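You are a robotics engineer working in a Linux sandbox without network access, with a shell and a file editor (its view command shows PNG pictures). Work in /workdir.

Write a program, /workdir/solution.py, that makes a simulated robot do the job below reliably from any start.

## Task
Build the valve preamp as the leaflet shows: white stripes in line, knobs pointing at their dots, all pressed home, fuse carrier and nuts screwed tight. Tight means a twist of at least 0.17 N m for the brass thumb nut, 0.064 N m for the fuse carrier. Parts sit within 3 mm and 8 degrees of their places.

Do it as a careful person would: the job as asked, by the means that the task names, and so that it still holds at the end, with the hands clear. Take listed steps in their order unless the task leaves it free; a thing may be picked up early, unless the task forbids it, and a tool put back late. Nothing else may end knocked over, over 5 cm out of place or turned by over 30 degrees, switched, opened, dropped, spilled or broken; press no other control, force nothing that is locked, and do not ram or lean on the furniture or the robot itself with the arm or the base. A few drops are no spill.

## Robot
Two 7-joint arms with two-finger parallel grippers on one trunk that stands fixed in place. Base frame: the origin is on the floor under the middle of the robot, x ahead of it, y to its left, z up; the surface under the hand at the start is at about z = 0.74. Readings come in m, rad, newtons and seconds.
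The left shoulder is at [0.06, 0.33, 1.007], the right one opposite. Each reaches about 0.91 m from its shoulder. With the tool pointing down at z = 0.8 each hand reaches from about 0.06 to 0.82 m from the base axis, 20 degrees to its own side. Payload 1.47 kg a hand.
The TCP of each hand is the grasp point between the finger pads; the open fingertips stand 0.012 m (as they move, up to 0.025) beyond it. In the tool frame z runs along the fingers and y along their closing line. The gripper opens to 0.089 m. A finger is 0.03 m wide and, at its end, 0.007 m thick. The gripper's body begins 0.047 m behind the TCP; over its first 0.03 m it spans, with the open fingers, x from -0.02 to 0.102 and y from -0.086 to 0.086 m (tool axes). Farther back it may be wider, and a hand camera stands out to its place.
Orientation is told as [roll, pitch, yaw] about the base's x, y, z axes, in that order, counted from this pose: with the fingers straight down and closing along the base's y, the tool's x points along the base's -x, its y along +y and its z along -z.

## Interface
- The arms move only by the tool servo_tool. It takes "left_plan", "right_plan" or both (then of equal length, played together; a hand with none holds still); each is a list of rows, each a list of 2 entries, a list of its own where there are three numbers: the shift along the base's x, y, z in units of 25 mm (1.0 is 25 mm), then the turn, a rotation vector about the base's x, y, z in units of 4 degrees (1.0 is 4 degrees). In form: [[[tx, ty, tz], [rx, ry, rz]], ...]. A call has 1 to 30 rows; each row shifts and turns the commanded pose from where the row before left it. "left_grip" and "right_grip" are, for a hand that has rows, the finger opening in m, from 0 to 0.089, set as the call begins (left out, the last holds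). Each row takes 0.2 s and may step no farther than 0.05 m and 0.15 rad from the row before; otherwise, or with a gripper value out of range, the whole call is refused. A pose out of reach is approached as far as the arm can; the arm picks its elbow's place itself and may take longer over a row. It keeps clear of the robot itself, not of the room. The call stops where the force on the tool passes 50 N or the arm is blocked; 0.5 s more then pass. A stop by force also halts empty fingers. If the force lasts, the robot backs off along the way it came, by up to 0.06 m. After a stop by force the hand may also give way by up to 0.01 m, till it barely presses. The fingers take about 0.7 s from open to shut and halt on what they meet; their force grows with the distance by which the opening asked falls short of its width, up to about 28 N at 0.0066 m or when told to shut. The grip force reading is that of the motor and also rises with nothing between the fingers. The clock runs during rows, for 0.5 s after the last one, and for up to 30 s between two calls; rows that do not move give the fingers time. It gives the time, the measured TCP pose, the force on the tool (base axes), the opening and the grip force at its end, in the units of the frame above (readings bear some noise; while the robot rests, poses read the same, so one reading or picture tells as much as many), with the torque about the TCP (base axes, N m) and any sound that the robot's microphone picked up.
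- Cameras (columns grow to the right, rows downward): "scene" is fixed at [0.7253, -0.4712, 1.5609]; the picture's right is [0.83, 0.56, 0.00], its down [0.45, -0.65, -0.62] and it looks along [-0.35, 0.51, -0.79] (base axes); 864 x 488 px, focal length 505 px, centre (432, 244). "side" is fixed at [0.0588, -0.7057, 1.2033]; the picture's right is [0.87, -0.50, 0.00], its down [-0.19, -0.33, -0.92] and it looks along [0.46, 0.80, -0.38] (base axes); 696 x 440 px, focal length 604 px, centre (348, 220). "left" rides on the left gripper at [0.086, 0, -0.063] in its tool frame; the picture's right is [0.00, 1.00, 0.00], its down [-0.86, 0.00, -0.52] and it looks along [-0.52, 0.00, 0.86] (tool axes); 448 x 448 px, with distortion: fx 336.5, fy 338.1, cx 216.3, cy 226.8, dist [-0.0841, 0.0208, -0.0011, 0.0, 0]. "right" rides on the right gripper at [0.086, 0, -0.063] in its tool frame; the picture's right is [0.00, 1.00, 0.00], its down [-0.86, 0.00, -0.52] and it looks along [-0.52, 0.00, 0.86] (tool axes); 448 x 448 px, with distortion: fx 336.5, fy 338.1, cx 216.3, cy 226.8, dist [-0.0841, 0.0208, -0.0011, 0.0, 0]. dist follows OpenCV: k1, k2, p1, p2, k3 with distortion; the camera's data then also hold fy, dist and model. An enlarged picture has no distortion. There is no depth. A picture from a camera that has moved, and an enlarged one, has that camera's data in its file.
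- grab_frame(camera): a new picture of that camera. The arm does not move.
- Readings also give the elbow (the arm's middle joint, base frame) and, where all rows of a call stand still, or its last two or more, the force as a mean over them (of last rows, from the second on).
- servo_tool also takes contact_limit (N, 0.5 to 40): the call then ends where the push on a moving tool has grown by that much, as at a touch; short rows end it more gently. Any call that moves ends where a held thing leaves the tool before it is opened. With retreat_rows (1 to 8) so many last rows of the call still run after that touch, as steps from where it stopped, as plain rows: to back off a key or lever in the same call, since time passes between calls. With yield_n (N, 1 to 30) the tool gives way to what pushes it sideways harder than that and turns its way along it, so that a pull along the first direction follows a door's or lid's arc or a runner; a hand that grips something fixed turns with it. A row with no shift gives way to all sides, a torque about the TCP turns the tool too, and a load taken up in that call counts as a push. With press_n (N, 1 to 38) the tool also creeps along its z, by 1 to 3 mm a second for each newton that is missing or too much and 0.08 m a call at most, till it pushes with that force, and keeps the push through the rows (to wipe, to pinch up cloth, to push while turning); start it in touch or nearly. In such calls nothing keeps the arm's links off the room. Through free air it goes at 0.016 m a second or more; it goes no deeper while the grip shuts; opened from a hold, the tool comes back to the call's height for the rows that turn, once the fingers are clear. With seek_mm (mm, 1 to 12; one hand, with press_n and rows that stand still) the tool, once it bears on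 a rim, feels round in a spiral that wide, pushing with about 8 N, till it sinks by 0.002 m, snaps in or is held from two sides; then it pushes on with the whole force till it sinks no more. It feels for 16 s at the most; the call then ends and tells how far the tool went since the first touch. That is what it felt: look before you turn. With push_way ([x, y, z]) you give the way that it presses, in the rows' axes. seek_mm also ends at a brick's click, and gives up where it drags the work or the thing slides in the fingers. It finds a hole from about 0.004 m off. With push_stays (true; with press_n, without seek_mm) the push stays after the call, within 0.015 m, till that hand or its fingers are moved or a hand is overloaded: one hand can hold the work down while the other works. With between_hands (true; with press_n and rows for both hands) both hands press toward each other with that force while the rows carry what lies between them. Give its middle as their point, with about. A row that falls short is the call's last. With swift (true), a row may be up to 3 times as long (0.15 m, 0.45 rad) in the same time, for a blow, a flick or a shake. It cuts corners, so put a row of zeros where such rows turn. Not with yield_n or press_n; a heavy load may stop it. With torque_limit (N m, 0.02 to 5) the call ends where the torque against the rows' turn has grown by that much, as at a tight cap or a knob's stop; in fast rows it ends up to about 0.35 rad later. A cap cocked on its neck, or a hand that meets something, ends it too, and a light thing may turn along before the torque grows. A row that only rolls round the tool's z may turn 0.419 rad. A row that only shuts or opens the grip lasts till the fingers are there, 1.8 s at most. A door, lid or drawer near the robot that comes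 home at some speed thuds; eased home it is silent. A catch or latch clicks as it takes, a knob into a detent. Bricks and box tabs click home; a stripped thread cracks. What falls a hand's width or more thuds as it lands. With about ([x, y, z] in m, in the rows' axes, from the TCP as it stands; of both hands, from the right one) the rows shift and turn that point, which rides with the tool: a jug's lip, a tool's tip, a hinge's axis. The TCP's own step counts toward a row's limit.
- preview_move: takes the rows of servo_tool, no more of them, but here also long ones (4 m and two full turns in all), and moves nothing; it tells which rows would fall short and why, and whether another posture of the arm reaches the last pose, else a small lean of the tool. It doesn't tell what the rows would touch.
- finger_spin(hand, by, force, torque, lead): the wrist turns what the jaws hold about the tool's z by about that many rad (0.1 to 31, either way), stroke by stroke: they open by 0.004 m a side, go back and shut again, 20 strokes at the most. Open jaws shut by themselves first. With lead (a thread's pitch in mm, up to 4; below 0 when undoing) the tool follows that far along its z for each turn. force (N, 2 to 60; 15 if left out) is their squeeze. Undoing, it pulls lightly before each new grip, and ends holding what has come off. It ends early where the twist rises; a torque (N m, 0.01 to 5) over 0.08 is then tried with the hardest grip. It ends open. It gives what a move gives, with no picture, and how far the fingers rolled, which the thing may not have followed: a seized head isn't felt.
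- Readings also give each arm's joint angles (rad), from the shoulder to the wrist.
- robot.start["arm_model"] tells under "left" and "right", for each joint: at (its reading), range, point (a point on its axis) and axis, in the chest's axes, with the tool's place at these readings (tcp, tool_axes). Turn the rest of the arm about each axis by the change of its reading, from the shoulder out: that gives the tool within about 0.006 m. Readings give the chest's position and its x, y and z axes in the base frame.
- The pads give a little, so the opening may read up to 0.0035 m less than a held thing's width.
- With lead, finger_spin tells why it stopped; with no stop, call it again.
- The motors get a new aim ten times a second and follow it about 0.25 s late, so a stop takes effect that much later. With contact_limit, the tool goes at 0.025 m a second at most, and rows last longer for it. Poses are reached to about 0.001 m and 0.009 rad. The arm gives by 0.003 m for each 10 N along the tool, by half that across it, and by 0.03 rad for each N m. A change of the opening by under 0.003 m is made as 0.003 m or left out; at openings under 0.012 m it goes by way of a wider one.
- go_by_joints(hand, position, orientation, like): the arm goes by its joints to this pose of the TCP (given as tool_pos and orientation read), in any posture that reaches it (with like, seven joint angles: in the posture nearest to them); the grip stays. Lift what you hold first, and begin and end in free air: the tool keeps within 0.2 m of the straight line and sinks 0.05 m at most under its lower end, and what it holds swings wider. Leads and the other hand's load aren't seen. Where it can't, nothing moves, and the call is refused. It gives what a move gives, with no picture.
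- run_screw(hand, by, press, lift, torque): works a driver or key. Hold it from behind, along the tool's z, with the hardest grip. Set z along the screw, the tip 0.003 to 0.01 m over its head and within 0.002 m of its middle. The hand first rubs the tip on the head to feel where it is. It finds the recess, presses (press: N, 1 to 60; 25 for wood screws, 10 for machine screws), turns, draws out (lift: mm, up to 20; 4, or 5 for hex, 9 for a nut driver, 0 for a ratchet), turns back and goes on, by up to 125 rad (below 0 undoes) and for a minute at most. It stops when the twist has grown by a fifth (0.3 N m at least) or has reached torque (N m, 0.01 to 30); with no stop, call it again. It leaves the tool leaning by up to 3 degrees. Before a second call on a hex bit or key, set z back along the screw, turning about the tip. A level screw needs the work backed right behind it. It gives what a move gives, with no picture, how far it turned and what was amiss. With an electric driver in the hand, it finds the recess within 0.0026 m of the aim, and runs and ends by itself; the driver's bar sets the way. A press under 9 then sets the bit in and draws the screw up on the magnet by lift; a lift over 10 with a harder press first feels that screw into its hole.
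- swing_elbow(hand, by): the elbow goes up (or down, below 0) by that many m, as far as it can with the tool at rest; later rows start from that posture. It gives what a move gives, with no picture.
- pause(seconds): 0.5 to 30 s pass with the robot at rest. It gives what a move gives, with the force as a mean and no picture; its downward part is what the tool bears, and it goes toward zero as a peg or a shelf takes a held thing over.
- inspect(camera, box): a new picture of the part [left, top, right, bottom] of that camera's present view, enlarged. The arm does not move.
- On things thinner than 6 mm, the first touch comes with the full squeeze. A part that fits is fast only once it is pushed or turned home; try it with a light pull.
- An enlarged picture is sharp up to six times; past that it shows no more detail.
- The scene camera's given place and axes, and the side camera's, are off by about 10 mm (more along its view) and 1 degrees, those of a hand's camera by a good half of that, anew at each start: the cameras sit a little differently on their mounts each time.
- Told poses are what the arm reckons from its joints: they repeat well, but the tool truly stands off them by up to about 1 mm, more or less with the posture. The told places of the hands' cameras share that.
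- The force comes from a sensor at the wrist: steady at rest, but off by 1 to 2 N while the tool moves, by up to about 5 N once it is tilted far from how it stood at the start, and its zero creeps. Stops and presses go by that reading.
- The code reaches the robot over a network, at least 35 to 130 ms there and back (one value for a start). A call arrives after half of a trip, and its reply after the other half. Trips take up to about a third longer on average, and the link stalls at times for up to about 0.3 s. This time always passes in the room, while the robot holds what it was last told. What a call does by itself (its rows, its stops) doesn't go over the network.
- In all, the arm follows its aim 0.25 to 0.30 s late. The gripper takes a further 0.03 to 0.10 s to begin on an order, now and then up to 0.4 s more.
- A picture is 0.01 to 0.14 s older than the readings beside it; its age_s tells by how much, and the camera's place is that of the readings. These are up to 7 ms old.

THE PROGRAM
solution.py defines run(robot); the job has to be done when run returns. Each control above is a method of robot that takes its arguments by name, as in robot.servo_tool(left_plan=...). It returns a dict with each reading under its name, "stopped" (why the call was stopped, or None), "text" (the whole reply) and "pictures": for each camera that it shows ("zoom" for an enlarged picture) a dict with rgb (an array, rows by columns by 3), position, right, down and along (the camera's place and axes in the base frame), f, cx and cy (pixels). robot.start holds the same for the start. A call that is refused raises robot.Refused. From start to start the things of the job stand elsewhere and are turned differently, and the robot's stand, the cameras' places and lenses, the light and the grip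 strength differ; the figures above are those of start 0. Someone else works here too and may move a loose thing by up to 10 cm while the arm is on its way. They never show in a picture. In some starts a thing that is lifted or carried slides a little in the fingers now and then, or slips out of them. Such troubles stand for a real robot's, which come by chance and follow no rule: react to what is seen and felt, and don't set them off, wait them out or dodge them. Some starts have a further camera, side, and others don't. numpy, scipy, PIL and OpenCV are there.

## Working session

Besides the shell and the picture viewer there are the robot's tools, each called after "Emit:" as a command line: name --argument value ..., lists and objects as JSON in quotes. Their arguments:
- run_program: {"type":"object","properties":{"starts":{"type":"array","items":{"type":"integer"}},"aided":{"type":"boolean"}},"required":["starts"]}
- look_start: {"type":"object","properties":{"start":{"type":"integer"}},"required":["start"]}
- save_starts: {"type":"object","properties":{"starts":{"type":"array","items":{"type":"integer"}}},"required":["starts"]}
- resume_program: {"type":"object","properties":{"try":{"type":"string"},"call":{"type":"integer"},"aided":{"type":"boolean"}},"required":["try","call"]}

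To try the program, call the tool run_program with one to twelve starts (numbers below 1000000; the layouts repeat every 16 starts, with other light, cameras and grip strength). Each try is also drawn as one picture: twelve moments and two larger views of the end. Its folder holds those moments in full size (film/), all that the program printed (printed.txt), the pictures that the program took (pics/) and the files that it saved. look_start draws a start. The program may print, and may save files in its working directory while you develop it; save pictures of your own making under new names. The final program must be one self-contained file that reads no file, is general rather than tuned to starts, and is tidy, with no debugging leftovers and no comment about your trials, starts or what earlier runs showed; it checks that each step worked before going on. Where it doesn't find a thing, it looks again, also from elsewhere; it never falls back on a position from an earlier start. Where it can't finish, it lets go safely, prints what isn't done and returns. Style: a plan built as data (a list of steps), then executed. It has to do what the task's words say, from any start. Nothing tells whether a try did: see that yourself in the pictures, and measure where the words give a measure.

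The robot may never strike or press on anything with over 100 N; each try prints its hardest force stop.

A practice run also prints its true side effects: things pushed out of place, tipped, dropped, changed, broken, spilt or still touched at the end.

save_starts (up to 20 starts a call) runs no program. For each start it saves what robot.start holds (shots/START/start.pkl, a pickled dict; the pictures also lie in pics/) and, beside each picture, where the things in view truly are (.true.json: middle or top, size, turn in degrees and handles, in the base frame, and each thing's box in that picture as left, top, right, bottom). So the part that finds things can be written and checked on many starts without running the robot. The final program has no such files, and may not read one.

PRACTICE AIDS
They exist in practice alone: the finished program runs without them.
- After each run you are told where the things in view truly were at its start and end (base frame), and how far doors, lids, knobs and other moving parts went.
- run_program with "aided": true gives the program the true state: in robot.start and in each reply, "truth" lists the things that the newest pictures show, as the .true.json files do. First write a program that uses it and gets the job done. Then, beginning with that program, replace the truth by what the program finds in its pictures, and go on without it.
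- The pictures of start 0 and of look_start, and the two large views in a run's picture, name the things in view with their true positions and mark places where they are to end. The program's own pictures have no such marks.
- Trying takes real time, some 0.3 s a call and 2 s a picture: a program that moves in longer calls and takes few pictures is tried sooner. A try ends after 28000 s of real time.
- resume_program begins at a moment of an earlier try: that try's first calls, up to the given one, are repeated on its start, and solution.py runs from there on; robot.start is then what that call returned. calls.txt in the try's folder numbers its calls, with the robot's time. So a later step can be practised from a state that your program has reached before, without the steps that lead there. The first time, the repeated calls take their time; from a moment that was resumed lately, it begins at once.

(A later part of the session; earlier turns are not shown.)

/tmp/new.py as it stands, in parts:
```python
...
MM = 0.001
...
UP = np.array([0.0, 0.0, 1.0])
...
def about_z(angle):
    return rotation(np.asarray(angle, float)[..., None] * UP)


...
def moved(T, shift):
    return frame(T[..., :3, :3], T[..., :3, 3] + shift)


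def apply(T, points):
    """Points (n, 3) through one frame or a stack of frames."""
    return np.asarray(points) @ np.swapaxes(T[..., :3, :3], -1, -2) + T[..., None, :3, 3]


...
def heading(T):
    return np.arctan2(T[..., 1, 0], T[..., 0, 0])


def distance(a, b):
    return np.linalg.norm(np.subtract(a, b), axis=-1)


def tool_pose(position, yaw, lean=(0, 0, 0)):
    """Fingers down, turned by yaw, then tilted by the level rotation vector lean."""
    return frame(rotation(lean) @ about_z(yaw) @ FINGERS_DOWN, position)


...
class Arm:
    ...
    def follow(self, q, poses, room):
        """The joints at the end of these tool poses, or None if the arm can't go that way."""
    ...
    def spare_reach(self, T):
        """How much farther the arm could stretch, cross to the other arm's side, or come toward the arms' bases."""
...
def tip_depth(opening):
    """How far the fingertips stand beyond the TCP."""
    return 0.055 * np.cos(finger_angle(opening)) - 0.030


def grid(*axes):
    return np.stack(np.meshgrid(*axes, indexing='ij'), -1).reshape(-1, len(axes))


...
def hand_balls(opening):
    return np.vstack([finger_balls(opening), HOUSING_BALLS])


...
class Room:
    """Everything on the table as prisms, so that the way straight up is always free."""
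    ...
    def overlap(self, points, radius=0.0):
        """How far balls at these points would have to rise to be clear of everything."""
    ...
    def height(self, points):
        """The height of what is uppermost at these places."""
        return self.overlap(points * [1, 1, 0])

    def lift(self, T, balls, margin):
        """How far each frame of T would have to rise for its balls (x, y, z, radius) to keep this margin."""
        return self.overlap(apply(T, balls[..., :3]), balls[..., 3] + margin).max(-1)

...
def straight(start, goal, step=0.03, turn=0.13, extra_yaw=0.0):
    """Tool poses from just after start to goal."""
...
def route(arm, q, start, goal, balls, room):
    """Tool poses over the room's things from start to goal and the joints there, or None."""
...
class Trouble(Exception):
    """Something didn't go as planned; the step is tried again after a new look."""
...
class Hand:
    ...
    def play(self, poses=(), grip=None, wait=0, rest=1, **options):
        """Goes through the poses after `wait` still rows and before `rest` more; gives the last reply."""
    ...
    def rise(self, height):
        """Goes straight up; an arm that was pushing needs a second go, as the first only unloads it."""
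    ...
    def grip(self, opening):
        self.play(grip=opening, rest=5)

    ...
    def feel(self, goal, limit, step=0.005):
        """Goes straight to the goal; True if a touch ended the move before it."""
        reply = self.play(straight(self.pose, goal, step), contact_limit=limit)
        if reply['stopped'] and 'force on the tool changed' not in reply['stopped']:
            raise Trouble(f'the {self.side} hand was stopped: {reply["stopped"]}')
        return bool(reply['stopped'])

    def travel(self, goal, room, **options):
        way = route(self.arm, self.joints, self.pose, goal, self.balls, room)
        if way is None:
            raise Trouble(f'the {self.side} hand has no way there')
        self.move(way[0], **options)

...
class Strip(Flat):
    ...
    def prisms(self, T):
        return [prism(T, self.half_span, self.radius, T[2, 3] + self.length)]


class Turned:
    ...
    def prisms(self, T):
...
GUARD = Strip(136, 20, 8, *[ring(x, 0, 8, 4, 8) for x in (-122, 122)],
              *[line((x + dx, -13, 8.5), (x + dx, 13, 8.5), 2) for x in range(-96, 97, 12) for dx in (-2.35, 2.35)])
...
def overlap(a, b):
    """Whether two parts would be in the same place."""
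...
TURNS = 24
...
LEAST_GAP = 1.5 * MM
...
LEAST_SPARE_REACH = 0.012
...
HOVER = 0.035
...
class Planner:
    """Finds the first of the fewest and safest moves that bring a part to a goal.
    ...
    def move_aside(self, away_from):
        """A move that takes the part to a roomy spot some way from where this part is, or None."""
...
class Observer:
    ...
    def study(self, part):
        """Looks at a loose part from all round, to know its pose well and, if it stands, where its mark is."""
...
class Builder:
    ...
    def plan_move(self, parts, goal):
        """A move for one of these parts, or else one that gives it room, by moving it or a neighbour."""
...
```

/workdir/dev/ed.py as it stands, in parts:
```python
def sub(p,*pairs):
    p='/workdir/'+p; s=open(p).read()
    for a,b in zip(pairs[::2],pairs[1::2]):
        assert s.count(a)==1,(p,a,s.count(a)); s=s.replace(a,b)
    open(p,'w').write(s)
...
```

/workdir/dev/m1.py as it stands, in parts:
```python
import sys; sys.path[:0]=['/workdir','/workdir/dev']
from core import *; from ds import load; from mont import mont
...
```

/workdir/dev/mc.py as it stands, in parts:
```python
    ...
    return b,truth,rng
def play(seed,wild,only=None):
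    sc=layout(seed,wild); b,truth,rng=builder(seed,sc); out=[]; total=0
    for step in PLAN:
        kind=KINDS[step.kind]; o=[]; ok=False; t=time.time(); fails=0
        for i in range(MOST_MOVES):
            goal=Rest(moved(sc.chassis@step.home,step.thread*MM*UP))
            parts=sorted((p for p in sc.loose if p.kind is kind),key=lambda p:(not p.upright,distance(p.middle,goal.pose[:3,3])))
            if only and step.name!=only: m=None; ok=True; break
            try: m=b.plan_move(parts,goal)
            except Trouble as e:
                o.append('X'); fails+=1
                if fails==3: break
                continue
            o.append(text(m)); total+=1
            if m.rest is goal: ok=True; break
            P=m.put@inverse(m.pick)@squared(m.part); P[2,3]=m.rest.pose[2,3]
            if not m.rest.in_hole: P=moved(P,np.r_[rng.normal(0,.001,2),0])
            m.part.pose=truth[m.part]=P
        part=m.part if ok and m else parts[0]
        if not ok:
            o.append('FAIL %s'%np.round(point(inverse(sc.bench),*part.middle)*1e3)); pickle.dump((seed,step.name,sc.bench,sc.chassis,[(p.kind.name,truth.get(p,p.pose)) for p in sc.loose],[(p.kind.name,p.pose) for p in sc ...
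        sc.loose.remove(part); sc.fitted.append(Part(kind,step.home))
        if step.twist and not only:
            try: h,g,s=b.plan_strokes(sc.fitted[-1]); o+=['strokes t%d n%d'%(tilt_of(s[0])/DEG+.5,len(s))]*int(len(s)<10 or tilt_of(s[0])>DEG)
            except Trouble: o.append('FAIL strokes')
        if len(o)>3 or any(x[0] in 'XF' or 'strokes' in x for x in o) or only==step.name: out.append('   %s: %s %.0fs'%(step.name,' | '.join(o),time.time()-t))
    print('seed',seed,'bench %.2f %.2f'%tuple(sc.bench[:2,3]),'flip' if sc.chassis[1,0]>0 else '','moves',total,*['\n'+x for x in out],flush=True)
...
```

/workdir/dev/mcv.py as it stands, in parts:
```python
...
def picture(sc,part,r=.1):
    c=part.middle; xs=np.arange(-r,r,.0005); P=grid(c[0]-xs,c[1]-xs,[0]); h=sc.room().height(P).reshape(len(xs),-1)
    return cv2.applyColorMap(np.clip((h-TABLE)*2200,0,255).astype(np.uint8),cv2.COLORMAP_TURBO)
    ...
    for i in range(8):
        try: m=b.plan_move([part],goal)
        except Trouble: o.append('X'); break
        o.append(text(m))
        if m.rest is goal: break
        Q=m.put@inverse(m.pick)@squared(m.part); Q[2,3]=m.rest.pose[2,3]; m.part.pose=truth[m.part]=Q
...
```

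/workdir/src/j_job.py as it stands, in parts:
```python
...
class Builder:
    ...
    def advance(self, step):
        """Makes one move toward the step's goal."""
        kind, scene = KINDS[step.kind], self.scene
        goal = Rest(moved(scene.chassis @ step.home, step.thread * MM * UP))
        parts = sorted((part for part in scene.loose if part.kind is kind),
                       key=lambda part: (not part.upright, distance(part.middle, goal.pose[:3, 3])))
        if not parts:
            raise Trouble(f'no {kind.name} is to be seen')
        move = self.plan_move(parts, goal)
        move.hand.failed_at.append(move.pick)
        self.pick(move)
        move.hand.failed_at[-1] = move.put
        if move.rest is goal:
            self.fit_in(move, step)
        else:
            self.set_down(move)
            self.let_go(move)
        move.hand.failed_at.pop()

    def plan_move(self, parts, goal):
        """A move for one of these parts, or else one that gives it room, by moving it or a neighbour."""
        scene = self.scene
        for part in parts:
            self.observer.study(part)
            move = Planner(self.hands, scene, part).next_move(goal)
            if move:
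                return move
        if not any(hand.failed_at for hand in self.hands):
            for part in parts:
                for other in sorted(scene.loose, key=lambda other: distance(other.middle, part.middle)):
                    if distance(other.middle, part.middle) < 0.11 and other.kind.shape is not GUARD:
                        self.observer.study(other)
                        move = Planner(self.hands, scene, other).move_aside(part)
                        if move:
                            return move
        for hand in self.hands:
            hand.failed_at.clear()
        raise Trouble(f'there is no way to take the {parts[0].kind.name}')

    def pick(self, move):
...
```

```bash
cd /workdir; cat src/i_look.py; cat dev/wrap.py; cat lg.sh
```

```text
# ---------------------------------------------------------------- looking

PLAIN_CHASSIS = 0.04
PLAIN_MARK = 0.025
MARK_PLAY = 4.5 * DEG


def flat_doubt(shift, turn, rise=0.1 * MM):
    """The doubt of a thing that stays level."""
    return [shift, shift, rise, 1e-4, 1e-4, turn]


def match(shape, T, views, room):
    return np.concatenate([edge_match(view, shape, T, room) for view in views] + [np.full(10, 0.5)]).mean()


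def calibrate_roughly(hand, chassis, spots):
    """Corrects a camera's mount so that the chassis is in one place from all spots; gives its pose."""
    hand.mount_error = np.zeros(7)
    middle, turns = point(chassis, *CHASSIS.middle), about_z(heading(chassis) + np.arange(-6, 7, 2) * DEG)
    places = middle + grid(*[np.arange(-0.07, 0.07, 0.003)] * 2, [0])
    rates, shifts = [np.eye(8)], [np.zeros(8)]
    for views in spots:
        for score, seen in search(CHASSIS, turns, places, [Lookout(views)], None, 1):
            if score > PLAIN_CHASSIS:
                R, ray = views[0].pose[:3, :3], point(seen, *CHASSIS.middle) - views[0].eye
                by_mount = (np.eye(3) - np.outer(ray, UP) / ray[2]) @ np.c_[R, np.cross(R.T, ray).T] * MOUNT_DOUBT[:6]
                rates.append(np.c_[-by_mount[:2], 0.1 * np.eye(2)] / (2 * MM))
                shifts.append((seen - chassis)[:2, 3] / (2 * MM))
    state = np.linalg.lstsq(np.vstack(rates), np.concatenate(shifts), rcond=None)[0]
    hand.mount_error[:6] = state[:6] * MOUNT_DOUBT[:6]
    return fit(CHASSIS, moved(chassis, np.r_[0.1 * state[6:], 0]), sum(spots, []), flat_doubt(0.01, 0.03),
               [5, 4, 3, 2, 1.5, 1], calibrate=[hand])


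class Observer:
    """Keeps the scene up to date with the hands' cameras."""

    def __init__(self, hands):
        self.hands = hands
        self.scene = Scene(None, None, [], [])
        self.surveys = 0
        self.puzzling = []

    @property
    def room(self):
        """The room as far as it is known; till then, anything up to the leaflet's height may be anywhere."""
        return Room([prism(np.eye(4), 2, 2, MAT + 0.25)]) if self.scene.bench is None else self.scene.room()

    def visit(self, hand, poses):
        """Takes the hand to the first of the poses that it can reach; False if there is none."""
        room = self.room
        for pose in poses:
            if hand.arm.spare_reach(pose) > 0.015 and not room.lift(pose, hand_balls(FULL_OPENING), 0.02):
                way = route(hand.arm, hand.joints, hand.pose, pose, hand.balls, room)
                if way:
                    hand.move(way[0], rest=2)
                    if hand.opening < FULL_OPENING - 0.003:
                        hand.grip(FULL_OPENING)
                    return True
        return False

    def view_from(self, hand, target, size, bearing, away=0.22):
        """A list with one picture of the target from about this bearing, or an empty list."""
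        def poses():
            for more, slant, turn in grid([0, 0.05], np.array([33, 43, 23, 53]) * DEG, np.array([0, 25, -25, 55, -55]) * DEG):
                eye = target + (away + more) * about_z(bearing) @ [np.sin(slant), 0, np.cos(slant)]
                yield viewing_pose(eye, target, bearing + np.pi + turn)

        return [hand.zoom(target, size)] if self.visit(hand, poses()) else []

    def find_chassis(self, views):
        """The chassis's pose, or None. Once it is known, parts on it may hide much of it."""
        scene = self.scene
        places = grid(np.arange(0.3, 0.8, 0.005), np.arange(-0.28, 0.28, 0.005), [MAT + CHASSIS.middle[2]])
        found = search(CHASSIS, about_z(np.arange(0, 360, 3) * DEG), places, [Lookout(views)], None, 4)
        if scene.bench is None:
            return found[0][1] if found and found[0][0] > PLAIN_CHASSIS else None
        for pose in [scene.chassis] + [pose for _, pose in found]:
            room = Scene(scene.bench, pose, [], scene.fitted).room()
            pose = fit(CHASSIS, pose, views, flat_doubt(0.005, 0.03), [4, 3, 2, 1.5, 1], room)
            if match(CHASSIS, pose, views, room) > 0.6:
                return pose
        return None

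    def overview(self, hand, side):
        """Looks at the whole table, from one spot after another till the chassis shows."""
        for eye, target in (((0.33, 0.1), (0.53, 0.03)), ((0.4, 0.2), (0.6, 0.05)), ((0.3, 0.0), (0.45, -0.05))):
            if self.visit(hand, [viewing_pose(np.array([eye[0], side * eye[1], 1.2]), (target[0], side * target[1], MAT), 0)]):
                views = hand.tiles()
                chassis = self.find_chassis(views)
                if chassis is not None:
                    return views, chassis
        raise Trouble('the chassis is not to be seen')

    def survey(self):
        """Looks over the table with both hands, each time from other spots, and finds everything anew."""
        scene, spots = self.scene, []
        shift = about_z(2.4 * self.surveys) @ [0.05 * min(self.surveys, 1), 0, 0]
        self.surveys += 1
        for hand, side in zip(self.hands, (1, -1)):
            views, chassis = self.overview(hand, side)
            spots.append(views)
            scene.chassis = chassis
            middle = chassis[:3, 3] if scene.bench is None else scene.bench[:3, 3]
            for eye, target, yaw in (((-0.17, 0.13), (-0.04, 0.16), 20), ((-0.17, 0.38), (-0.04, 0.33), 20),
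                                     ((0.08, 0.38), (-0.01, 0.33), 170), ((0.08, 0.13), (-0.01, 0.16), 170)):
                eye, target = middle + shift + [eye[0], side * eye[1], 0.42], middle + [target[0], side * target[1], 0]
                if self.visit(hand, [viewing_pose(eye - [back, 0, back / 2], target, side * yaw * DEG) for back in (0, 0.05, 0.1)]):
                    spots.append(hand.tiles())
            hand.park(self.room)
        views = [view for spot in spots for view in spot]
        if scene.bench is None:
            self.calibrate(chassis, spots)
        else:
            scene.chassis = fit(CHASSIS, chassis, views, flat_doubt(0.005, 0.03), [2, 1.5, 1, 0.7], self.room)
        scene.find_parts([Lookout(spot) for spot in spots + [[view] for view in self.puzzling]])
        self.puzzling = []

    def calibrate(self, chassis, spots):
        """Finds how the cameras sit on the hands, and with that the chassis and the mat."""
        scene, views = self.scene, [view for spot in spots for view in spot]
        for hand in self.hands:
            scene.chassis = calibrate_roughly(hand, chassis, [spot for spot in spots if spot[0].hand is hand])
        places = scene.chassis[:3, 3] + BENCH.middle + grid(*[np.arange(-0.14, 0.14, 0.004)] * 2, [0])
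        bench = search(BENCH, about_z(np.arange(-115, -65) * DEG), places, [Lookout(spot) for spot in spots], None, 1)[0][1]
        scene.bench = fit(BENCH, bench, views, flat_doubt(0.004, 0.02), [3, 2, 1])
        for hand, side in zip(self.hands, (1, -1)):
            for bearing, size, away in ((210, 0.26, 0.29), (240, 0.14, 0.2), (330, 0.26, 0.29), (30, 0.14, 0.2), (120, 0.2, 0.26)):
                target = scene.chassis[:3, 3] + [0, side * 0.04, 0.06]
                views += self.view_from(hand, target, size, side * bearing * DEG, away)
            hand.park(self.room)
            own = [view for view in views if view.hand is hand]
            scene.chassis = fit(CHASSIS, scene.chassis, own, flat_doubt(0.01, 0.03), [3, 2, 1.5, 1], calibrate=[hand])
            for view in own:
                view.mask_fingers()
            scene.chassis = fit(CHASSIS_DETAIL, scene.chassis, own, flat_doubt(0.01, 0.03), [1, 0.7, 0.5, 0.4], calibrate=[hand])
            if match(CHASSIS_DETAIL, scene.chassis, own, self.room) < 0.7:
                scene.bench = None
                raise Trouble(f'the {hand.side} camera could not be calibrated')
        scene.bench = fit(BENCH, scene.bench, views, flat_doubt(0.002, 0.01), [2, 1, 0.7])

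    def nearest_hand(self, place):
        return min(self.hands, key=lambda hand: distance(hand.arm.shoulder, place))

    def orbit(self, hand, target, size, bearings):
        side = np.sign(hand.arm.shoulder[1])
        return [view for bearing in bearings for view in self.view_from(hand, target, size, side * bearing * DEG)]

    def study(self, part):
        """Looks at a loose part from all round, to know its pose well and, if it stands, where its mark is."""
        kind, hand, room = part.kind, self.nearest_hand(part.middle), self.scene.room(without=part)
        size = 0.3 if kind.shape is GUARD else kind.shape.length + 0.06
        views = []
        for bearings in ((200, 320, 80), (20, 260, 140)):
            views += self.orbit(hand, part.middle, size, bearings)
            lookouts = [Lookout([view]) for view in views]
            near = search_near(kind.shape, part.pose, lookouts, room, 0.02, 0 if part.upright else 30 * DEG)
            score, seen = max((examine(kind, pose, views, room) for pose in [part.pose] + near), key=lambda entry: entry[0])
            part.marked = False
            if score > LIKELY and len(views) > 1:
                part.pose = seen.pose
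                if kind.mark is None or not part.upright or self.read_mark(hand, part, views, room):
                    hand.park(self.room)
                    return
        self.puzzling = views
        raise Trouble(f'the {kind.name} is not where it was seen')

    def read_mark(self, hand, part, views, room):
        """Turns the part's pose to where its white mark is, after a further look that faces the mark."""
        mark = part.kind.mark
        angle, evidence = find_mark(mark, part.pose, views, room)
        if evidence > 0.015:
            spot = point(part.pose @ frame(about_z(angle)), *mark[:, :3].mean(0))
            outward = spot - part.pose[:3, 3]
            views = views + self.view_from(hand, spot, 0.06, np.arctan2(outward[1], outward[0]), 0.19)
            angle, evidence = find_mark(mark, part.pose, views, room)
        part.marked = evidence > PLAIN_MARK
        part.pose = part.pose @ frame(about_z(angle))
        return part.marked

    def mark_error(self, hand, part):
        """How far the mark of a part in its place is turned from where it belongs, as far as it shows."""
        shape, mark, room, views = part.kind.shape, part.kind.mark, self.scene.room(without=part), []
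        for bearing in heading(part.pose) + np.array([-90, -40, -140]) * DEG:
            views += self.view_from(hand, point(part.pose, *mark[:, :3].mean(0)), 0.075, bearing, 0.19)
            if views:
                pose = fit(shape, part.pose, views, flat_doubt(MM, 1e-4, MM), [1.5, 1, 0.7, 0.5], room)
                angle, evidence = find_mark(mark, pose, views, room)
                if evidence > PLAIN_MARK:
                    return wrap(angle)
        return 0.0

    def check_before_pick(self, hand, part):
        """The part's pose as the hand that is about to take it sees it."""
        shape, room = part.kind.shape, self.scene.room(without=part)
        views = [hand.zoom(part.middle, 0.2 if shape is GUARD else shape.length + 0.05)]
        start = squared(part)
        pose = fit(shape, start, views, flat_doubt(MM, 0.01 * (not part.upright or shape is GUARD), 0.3 * MM), [1.5, 1, 0.7, 0.5], room)
        if rate(part.kind, pose, views, room) < 0.36:
            raise Trouble(f'the {part.kind.name} has moved')
        return pose

    def held_pose(self, hand, part, held):
        """How a part sits in the hand, which it may have slid in; held is its expected pose in the tool's frame."""
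        shape, tool = part.kind.shape, hand.pose
        T = tool @ held
        views = [hand.zoom(point(T, 0, 0, shape.length / 2), 0.2 if shape is GUARD else shape.length + 0.04)]
        x, y, z = tool[:3, :3].T
        pads = point(tool, 0, 0, tip_depth(hand.opening) - 0.01)
        motions = np.array([[*x, 0, 0, 0], [*z, 0, 0, 0], [*np.cross(pads - point(T, *shape.middle), y), *y],
                            [*y, 0, 0, 0], [0, 0, 0, *x], [0, 0, 0, *z]]).T
        narrow = motions * [1.5 * MM, MM, 0.04, 0.5 * MM, 0.002, 0.004], [1.2, 0.8, 0.5, 0.3]
        wide = motions * [5 * MM, 6 * MM, 0.12, 1.5 * MM, 0.006, 0.012], [5, 4, 3, 2, 1.2, 0.8, 0.5, 0.3]

        def attempt(start, limits, handicap):
            pose = fit(shape, start, views, *limits)
            return match(shape, pose, views, None) - handicap, pose

        attempts = [attempt(T, narrow, 0), attempt(T, wide, 0.03)]
        if max(score for score, _ in attempts) < 0.55:
            for turn, slide in grid(np.arange(-60, 61, 20) * DEG, [0, 0.01, 0.02]):
                slid = frame(rotation(turn * y), pads) @ moved(T, -pads - slide * unit(UP - y[2] * y))
                attempts.append(attempt(slid, wide, 0.1))
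        score, pose = max(attempts, key=lambda entry: entry[0])
        if score < 0.47:
            raise Trouble(f'the {part.kind.name} has shifted in the fingers')
        if part.marked and part.kind.mark is POINTER:
            angle, evidence = find_mark(POINTER, pose, views, None)
            if evidence > PLAIN_MARK and abs(wrap(angle)) > MARK_PLAY:
                pose = pose @ frame(about_z(angle))
        return inverse(tool) @ pose

    def check_before_put(self, hand, shape, T, target, held_part):
        """The pose of the chassis or the mat as the hand sees it past what it holds."""
        view, room = hand.zoom(target, 0.17), self.scene.room(without=held_part)
        view.mask(hand.load[:, :3] * 1.05)
        centre = point(T, *shape.middle) - target
        motions = np.diag(flat_doubt(1.5 * MM, 0.004, 0.3 * MM))
        motions[:3, 5] = 0.004 * np.cross(UP, centre)
        T = fit(shape, T, [view], motions, [2, 1.3, 0.8, 0.5], room)
        return T, match(shape, T, [view], room)


# ================= DEV LOGGING (not part of the final program)
import pickle, time, traceback
np.set_printoptions(precision=1, suppress=True, linewidth=200)
LOG = open('log.txt', 'w')
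STATE = {'n': 0, 't': 0, 'truth': {}, 'pics': 0}
def log(*a):
    print('[%d %.0fs]' % (STATE['n'], STATE['t']), *a, file=LOG, flush=True)
def _ps(T):
    y, l = yaw_and_lean(T); return '(%.1f %.1f %.1f y%.1f l%.1f,%.1f)' % (*T[:3, 3] * 1e3, y / DEG, *l[:2] / DEG)
def _pp(T):
    return '(%.1f %.1f %.1f h%.1f ax %.2f %.2f %.2f)' % (*T[:3, 3] * 1e3, heading(T) / DEG, *T[:3, 2])
_call = Link.call
def call(self, control, **a):
    STATE['n'] += 1
    r = _call(self, control, **a)
    STATE['t'] = r.get('time_s', STATE['t'])
    if control == 'inspect': STATE['pics'] += 1
    if 'left_tool_pos' in r and control != 'inspect':
        side = a.get('hand') or ('left' if 'left_plan' in a else 'right'); h = STATE['hands'][side]
        o = {k: (round(v, 4) if isinstance(v, float) else v) for k, v in a.items() if 'plan' not in k and k not in ('position', 'orientation', 'like', 'push_way')}
        extra = [l for l in r['text'].split('\n') if 'heard' in l or 'first touch' in l or 'fingers rolled' in l or l.startswith('strokes')]
        log('   ', control[:5], side[0], len(a.get(side + '_plan', [])), o or '', _ps(h.pose), 'F', h.reading('contact_force'), 'Mz %.3f' % h.reading('wrist_torque')[2], 'w %.1f' % (h.opening * 1e3),
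            (r['stopped'] or '').split('hand): ')[-1][:70], *[e[:110] for e in extra])
    return r
Link.call = call
def spy(owner, name, show):
    f = getattr(owner, name) if owner else globals()[name]
    def g(*a, **k):
        t = time.process_time(); r = f(*a, **k)
        try:
            s = show(r, *a)
            if s: log(name, s, '%.1fs' % (time.process_time() - t))
        except Exception: log(traceback.format_exc())
        return r
    setattr(owner, name, g) if owner else globals().__setitem__(name, g)
def _move(m):
    return m and '%s %s w%.1f c%.1f pick %s put %s hole=%s' % (m.hand.side, m.part.kind.name, m.grip.width * 1e3, m.grip.cost, _ps(m.pick), _ps(m.put), m.rest.in_hole)
def _diff(a, b):
    return 'd %s r %s' % ((b[:3, 3] - a[:3, 3]) * 1e3, rotation_vector(b[:3, :3] @ a[:3, :3].T) / DEG)
LAST = {}
spy(None, 'likeness', lambda r, *a: LAST.__setitem__('like', r))
spy(None, 'match', lambda r, *a: LAST.__setitem__('match', LAST.get('match', [])[-1:] + [round(float(r), 2)]))
spy(None, 'find_mark', lambda r, *a: LAST.__setitem__('mark', '%.0f %.3f' % (r[0] / DEG, r[1])))
spy(None, 'examine', lambda r, *a: LAST.__setitem__('exam', LAST.get('exam', [])[-1:] + [round(float(r[0]), 2)]))
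spy(Observer, 'survey', lambda r, o: 'chassis %s bench %s\n' % (_pp(o.scene.chassis), _pp(o.scene.bench)) + ' '.join('%s %s' % (p.kind.name, p.middle * 1e3) for p in o.scene.loose))
spy(Observer, 'calibrate', lambda r, o, *a: '%s %s' % ([h.mount_error * 1e3 for h in o.hands], LAST['match']))
spy(Observer, 'study', lambda r, o, p: '%s %s mid %s %s mark %s' % (p.kind.name, _pp(p.pose), p.middle * 1e3, LAST['exam'], LAST.get('mark') if p.marked else None))
spy(Observer, 'check_before_pick', lambda r, o, h, p: '%s like %.2f' % (_diff(squared(p), r), LAST['like']))
spy(Observer, 'held_pose', lambda r, o, h, s, held: '%s %s' % (_diff(held, r), LAST['match']))
spy(Observer, 'check_before_put', lambda r, o, h, s, T, target, p: 'd %s yaw %.2f match %.2f' % ((point(r[0] @ inverse(T), *target) - target) * 1e3, wrap(heading(r[0]) - heading(T)) / DEG, r[1]))
spy(Observer, 'mark_error', lambda r, o, h, p: '%s %.0f (%s)' % (p.kind.name, r / DEG, LAST.get('mark')))
spy(Planner, 'way_down', lambda r, *a: str(_move(r)))
spy(Builder, 'plan_move', lambda r, *a: _move(r))
spy(Builder, 'carry', lambda r, *a: 'put ' + _ps(r[0]))
spy(Builder, 'plan_strokes', lambda r, *a: '%s %s %d' % (r[0].side, _ps(r[2][0]), len(r[2])))
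_print = print
def print(*a, **k):
    _print(*a, **k)
    if 'file' not in k: log('!!!', *a)
def _dump(b):
    sc = b.scene
    return dict(bench=sc.bench, chassis=sc.chassis, loose=[(p.kind.name, p.pose) for p in sc.loose], fitted=[(p.kind.name, p.pose) for p in sc.fitted],
                mount=[h.mount_error for h in b.hands], surveys=b.observer.surveys)
_carry_out = Builder.carry_out
def carry_out(self, step):
    STATE['hands'] = {h.side: h for h in self.hands}
    log('=== STEP', step.name)
    STATE.setdefault('saves', {})[step.name] = (STATE['n'], _dump(self)); pickle.dump(STATE['saves'], open('saves.pkl', 'wb'))
    try: return _carry_out(self, step)
    except Exception: log(traceback.format_exc()); raise
Builder.carry_out = carry_out
_VIEWS = open('views.bin', 'wb')
_view_init = View.__init__
def view_init(self, shot, hand):
    _view_init(self, shot, hand); self.n = STATE['n']
    z = {k: v for k, v in shot.items() if k != 'rgb'}; z['rgb'] = cv2.imencode('.jpg', shot['rgb'], [1, 97])[1]
    pickle.dump((self.n, hand.side, z, hand.pose, hand.opening, hand.mount_error.copy()), _VIEWS); _VIEWS.flush()
View.__init__ = view_init
_EV = open('events.bin', 'wb')
def event(tag, **k):
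    pickle.dump((STATE['n'], tag, k), _EV); _EV.flush()
spy(Observer, 'study', lambda r, o, p: event('study', kind=p.kind.name, pose=p.pose, marked=p.marked))
spy(Observer, 'check_before_pick', lambda r, o, h, p: event('hover', kind=p.kind.name, pose=r))
spy(Observer, 'held_pose', lambda r, o, h, s, held: event('held', kind=s.kind.name, pose=h.pose @ r, before=h.pose @ held))
spy(Observer, 'check_before_put', lambda r, o, h, s, T, target, p: event('base', kind='chassis' if s is CHASSIS_DETAIL else 'bench', pose=r[0]))
spy(Builder, 'advance', lambda r, b, s: event('scene', scene=_dump(b)))
spy(Observer, 'survey', lambda r, o: event('scene', scene=dict(bench=o.scene.bench, chassis=o.scene.chassis, loose=[(p.kind.name, p.pose) for p in o.scene.loose], fitted=[(p.kind.name, p.pose) for p in o.scene.fitted], mount=[h.mount_error for h in o.hands])))
_builder_init = Builder.__init__
def builder_init(self, robot):
    pickle.dump({k: v for k, v in robot.start.items() if k in ('arm_model', 'pictures', 'chest axes', 'chest position')}, open('start.pkl', 'wb'))
    _builder_init(self, robot)
Builder.__init__ = builder_init
#!/bin/bash
# lg.sh START [lo hi]: the log of the newest run of a start; without a range only the headlines
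d=$(ls -d /workdir/runs/*_start$1 | sort | tail -1)
if [ -z "$2" ]; then grep -v '^\[[0-9]* [0-9]*s\]     ' $d/log.txt | grep -v '^guard \[' | cut -c1-200
else awk -v a=$2 -v b=$3 '{split($1,x,"["); n=x[2]+0; if (n>=a && n<=b) print}' $d/log.txt | sed -e 's/the force on the tool changed.*/TOUCH/' -e 's/it sank and bears again, or is held from two sides/SANK/' -e 's/the [a-z]* tool went since the first touch/went/' -e 's/^\(\[[0-9]*\) [0-9]*s\]  */\1] /' -e 's/servo //' -e "s/'//g" | cut -c1-210; fi
```

```bash
cd /workdir; ls v | head -50; cat /tmp/mcA.txt /tmp/mcB.txt
```

```text
a.png
b.png
c.png
mc0.txt
mc1.txt
o1.png
o2.png
p1.txt
p2.txt
```

```bash
cd /workdir/dev; export OMP_NUM_THREADS=1 OPENBLAS_NUM_THREADS=1; cat ed.py; cat ../exp/lim.py; cat > /tmp/e1.py <<'EOF'
import sys; sys.path.insert(0,'/workdir/dev')
from ed import *
s=open(h).read()
s+='''

def plan_shove(hands, scene, part):
    """A hand and its poses for a level push, with shut fingers, that takes a hemmed-in part to a roomier spot."""
    room, body, balls = scene.room(without=part), Room(part.kind.shape.prisms(part.pose)), hand_balls(0)
    core = part.middle + 0.85 * (apply(part.pose, part.kind.shape.skin) - part.middle)
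    floor, lengths, shoves = room.height(part.middle), np.arange(0, 0.16, 0.004), []
    for yaw in heading(scene.chassis) + np.arange(TURNS) * 2 * np.pi / TURNS:
        shifts = lengths[:, None] * about_z(yaw)[:, 0]
        passable = (abs(room.height(part.middle + shifts) - floor) < MM) & ~room.overlap(core + shifts[:, None]).any(1)
        crowding = np.mean(room.overlap((core + shifts[:, None]) * [1, 1, 0] + (floor + 0.026) * UP, 0.025) > 0, 1)
        for turn, aside in grid(np.arange(4) * np.pi / 2, [0, -5 * MM, 5 * MM]):
            place = part.middle * [1, 1, 0] + about_z(yaw) @ [0, aside, floor + 3 * MM + tip_depth(0)]
            behind = moved(tool_pose(place, yaw + turn), -shifts)
            poses = moved(behind[np.argmin(body.lift(behind, balls, 2 * MM))], shifts)
            clear = passable & (room.lift(poses, balls, LEAST_GAP) == 0)
            for hand in hands:
                count = np.cumprod(clear & (hand.arm.spare_reach(moved(poses, HOVER * UP)) > LEAST_SPARE_REACH)).sum()
                shoves += [(crowding[k] + 2 * lengths[k] + 20 * abs(aside), hand, poses[:k + 1])
                           for k in range(3, count, 2) if crowding[k] < crowding[0]]
    for _, hand, poses in sorted(shoves, key=lambda shove: shove[0])[:60]:
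        way = route(hand.arm, hand.joints, hand.pose, moved(poses[0], HOVER * UP), balls, scene.room())
        if way and hand.arm.follow(way[1], poses, room) is not None:
            return hand, poses
    raise Trouble(f'there is no way to take the {part.kind.name}')
'''
open(h,'w').write(s)
sub(j,'''        move = self.plan_move(parts, goal)
        move.hand.failed_at''','''        move = self.plan_move(parts, goal)
        if move is None:
            self.shove(parts[0])
            return
        move.hand.failed_at''',
'''        """A move for one of these parts, or else one that gives it room, by moving it or a neighbour."""''',
'''        """A move for one of these parts, or else one that gives it room, by moving it or a neighbour; or None."""''',
'''        if not any(hand.failed_at for hand in self.hands):
            for part in parts:
                for other in sorted(scene.loose, key=lambda other: distance(other.middle, part.middle)):
                    if distance(other.middle, part.middle) < 0.11 and other.kind.shape is not GUARD:
                        self.observer.study(other)
                        move = Planner(self.hands, scene, other).move_aside(part)
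                        if move:
                            return move
        for hand in self.hands:
            hand.failed_at.clear()
        raise Trouble(f'there is no way to take the {parts[0].kind.name}')
''','''        if any(hand.failed_at for hand in self.hands):
            for hand in self.hands:
                hand.failed_at.clear()
            raise Trouble(f'every way to take the {parts[0].kind.name} has been tried')
        for part in parts:
            for other in sorted(scene.loose, key=lambda other: distance(other.middle, part.middle)):
                if distance(other.middle, part.middle) < 0.11 and other.kind.shape is not GUARD:
                    self.observer.study(other)
                    move = Planner(self.hands, scene, other).move_aside(part)
                    if move:
                        return move
        return None

    def shove(self, part):
        """Gently pushes a part that can't be gripped where it lies to where there is more room."""
        hand, poses = plan_shove(self.hands, self.scene, part)
        hand.grip(0)
        hand.travel(moved(poses[0], HOVER * UP), self.scene.room())
        if not hand.feel(poses[0], 4):
            hand.feel(poses[-1], 5)
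            hand.play(straight(hand.pose, moved(hand.pose, poses[0, :3, 3] - poses[1, :3, 3])))
        hand.rise(HOVER)
        self.up_to_date = False
''')
EOF
python /tmp/e1.py; cat /tmp/mcA.txt /tmp/mcB.txt
```

```text
def sub(p,*pairs):
    p='/workdir/'+p; s=open(p).read()
    for a,b in zip(pairs[::2],pairs[1::2]):
        assert s.count(a)==1,(p,a,s.count(a)); s=s.replace(a,b)
    open(p,'w').write(s)
def between(p,a,b):
    s=open('/workdir/'+p).read(); i=s.index(a); return s[i:s.index(b,i)] if b else s[i:]
g,h,i,j,c='src/g_scene.py','src/h_plan.py','src/i_look.py','src/j_job.py','src/c_hand.py'
MOST_MOVES = 8
seed 200 bench 0.57 0.04 flip moves 28 
   fuse carrier F1: fuse :l t1>0 w19 c2.2 lie | fuse :l t61>30 w19 c3.0 hole | fuse :l t0>0 w19 c1.6 | strokes t0 n9 15s
seed 230 bench 0.43 0.00  moves 23Traceback (most recent call last):
  File "/tmp/e1.py", line 3, in <module>
    s=open(h).read()
      ~~~~^^^
FileNotFoundError: [Errno 2] No such file or directory: 'src/h_plan.py'
```

```bash
cd /workdir; export OMP_NUM_THREADS=1 OPENBLAS_NUM_THREADS=1; python /tmp/e1.py; cd dev; python - <<'EOF'
import re
s=open('mc.py').read()
s=s.replace("""            try: m=b.plan_move(parts,goal)
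""","""            try:
                m=b.plan_move(parts,goal)
                if m is None: o.append(shove(b,parts[0],truth)); continue
""").replace("def play(seed","""def shove(b,p,truth):
    h,poses=plan_shove(b.hands,b.scene,p); d=poses[-1,:3,3]-poses[1,:3,3]; p.pose=truth[p]=moved(truth.get(p,p.pose),d)
    return 'SHOVE %s %s'%(h.side,np.round(b.scene.bench[:3,:3].T@d*1e3))
def play(seed""").replace("x[0] in 'XF'","x[0] in 'XFS'")
open('mc.py','w').write(s)
s=open('mcv.py').read()
s=s.replace("""        try: m=b.plan_move([part],goal)
""","""        try:
            m=b.plan_move([part],goal)
            if m is None: t1=time.time(); o.append(shove(b,part,truth)+' %.1fs'%(time.time()-t1)); ims.append(picture(sc,part)); continue
""")
open('mcv.py','w').write(s)
EOF
python mcv.py
```

```text
mcfail_0_14_8.pkl fuse carrier F1 picks 70 ['fuse :r t1>0 w19 c2.2 lie', 'fuse :r t54>38 w19 c2.7 hole', 'fuse :r t0>0 w19 c1.6'] 17s
mcfail_0_231_8.pkl fuse carrier F1 picks 0 ['SHOVE left [  0. -72.   0.] 1.0s', 'fuse :r t30>60 w19 c2.4 hole', 'fuse :r t0>0 w19 c1.6'] 12s
mcfail_0_34_8.pkl fuse carrier F1 picks 0 ['SHOVE left [  0. -72.   0.] 0.9s', 'fuse :r t0>0 w19 c1.9 lie', 'fuse :r t60>30 w19 c3.0 hole', 'fuse :r t0>0 w19 c1.6'] 25s
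mcfail_1_126_2.pkl valve V3 picks 0 ['SHOVE left [-0. 88.  0.] 1.0s', 'X'] 5s
```

View /workdir/v/a.png

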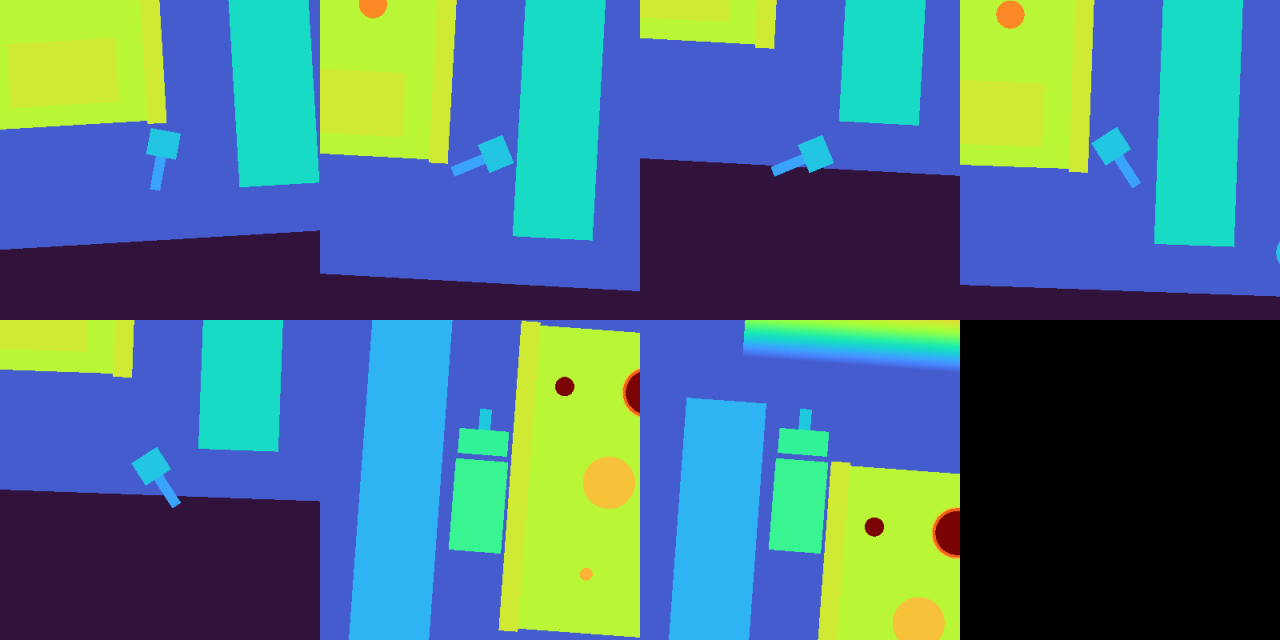

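```bash
cd /workdir; export OMP_NUM_THREADS=1 OPENBLAS_NUM_THREADS=1; cat > /tmp/e2.py <<'EOF'
import sys; sys.path.insert(0,'/workdir/dev')
from ed import *
sub(h,'''        passable = (abs(room.height(part.middle + shifts) - floor) < MM) & ~room.overlap(core + shifts[:, None]).any(1)
        crowding = np.mean(room.overlap((core + shifts[:, None]) * [1, 1, 0] + (floor + 0.026) * UP, 0.025) > 0, 1)
''','''        off_floor = np.sum(abs(room.height(core + shifts[:, None]) - floor) > MM, 1)
        crowding = np.mean(room.overlap(core + shifts[:, None] + 0.021 * UP, 0.02) > 0, 1)
''','''    core = part.middle + 0.85 * (apply(part.pose, part.kind.shape.skin) - part.middle)
    floor, lengths, shoves = room.height(part.middle), np.arange(0, 0.16, 0.004), []
''','''    floor, lengths, shoves = room.height(part.middle), np.arange(0, 0.16, 0.004), []
    middle = np.r_[part.middle[:2], floor]
    core = middle + [0.85, 0.85, 0] * (apply(part.pose, part.kind.shape.skin) - middle)
''','''            place = part.middle * [1, 1, 0] + about_z(yaw) @ [0, aside, floor + 3 * MM + tip_depth(0)]
            behind = moved(tool_pose(place, yaw + turn), -shifts)
''','''            behind = moved(tool_pose(middle + about_z(yaw) @ [0, aside, 3 * MM + tip_depth(0)], yaw + turn), -shifts)
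''','''            clear = passable & (room''','''            clear = (off_floor <= off_floor[0]) & (room''',
'''crowding[k] + 2 * lengths[k] + 20 * abs(aside)''','''crowding[k] + 4 * lengths[k] + 20 * abs(aside)''')
EOF
python /tmp/e2.py; cd dev; python mcv.py; cat /tmp/mcA.txt /tmp/mcB.txt
```

```text
mcfail_0_14_8.pkl fuse carrier F1 picks 70 ['fuse :r t1>0 w19 c2.2 lie', 'fuse :r t54>38 w19 c2.7 hole', 'fuse :r t0>0 w19 c1.6'] 13s
mcfail_0_201_8.pkl fuse carrier F1 picks 0 ['SHOVE right [  0. -40.   0.] 0.7s', 'fuse :r t1>0 w37 c4.5 lie', 'fuse :r t61>30 w19 c3.0 hole', 'fuse :r t0>0 w19 c1.6'] 19s
mcfail_0_231_8.pkl fuse carrier F1 picks 0 ['SHOVE left [ -4. -15.   0.] 1.1s', 'fuse :r t15>0 w6 c14.9 lie', 'fuse :r t54>38 w19 c2.7 hole', 'fuse :r t0>0 w19 c1.6'] 22s
mcfail_0_34_8.pkl fuse carrier F1 picks 0 ['SHOVE left [  0. -56.   0.] 0.9s', 'fuse :r t0>0 w19 c2.5 lie', 'fuse :r t60>30 w19 c3.0 hole', 'fuse :r t0>0 w19 c1.6'] 23s
mcfail_1_126_2.pkl valve V3 picks 0 ['SHOVE left [-0. 88.  0.] 1.0s', 'X'] 5s
seed 200 bench 0.57 0.04 flip moves 28 
   fuse carrier F1: fuse :l t1>0 w19 c2.2 lie | fuse :l t61>30 w19 c3.0 hole | fuse :l t0>0 w19 c1.6 | strokes t0 n9 15s
seed 201 bench 0.64 0.01  moves 20 
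   fuse carrier F1: red k:r t0>0 w25 c1.9 | X | X | X | FAIL [ 178. -103.   10.] 13s
seed 202 bench 0.50 -0.01  moves 24
seed 203 bench 0.60 -0.04 flip moves 20
seed 204 bench 0.55 0.08 flip moves 23 
   fuse carrier F1: fuse :r t52>38 w19 c2.7 hole | fuse :l t0>0 w19 c1.6 | strokes t0 n9 7s
seed 230 bench 0.43 0.00  moves 23
seed 231 bench 0.55 0.10  moves 19 
   fuse carrier F1: red k:r t15>15 w25 c2.0 | X | X | X | FAIL [172. -94.   9.] 16s
seed 232 bench 0.55 0.04  moves 23
seed 233 bench 0.45 0.02  moves 23
seed 234 bench 0.60 -0.01  moves 22
seed 235 bench 0.54 -0.11 flip moves 20
```

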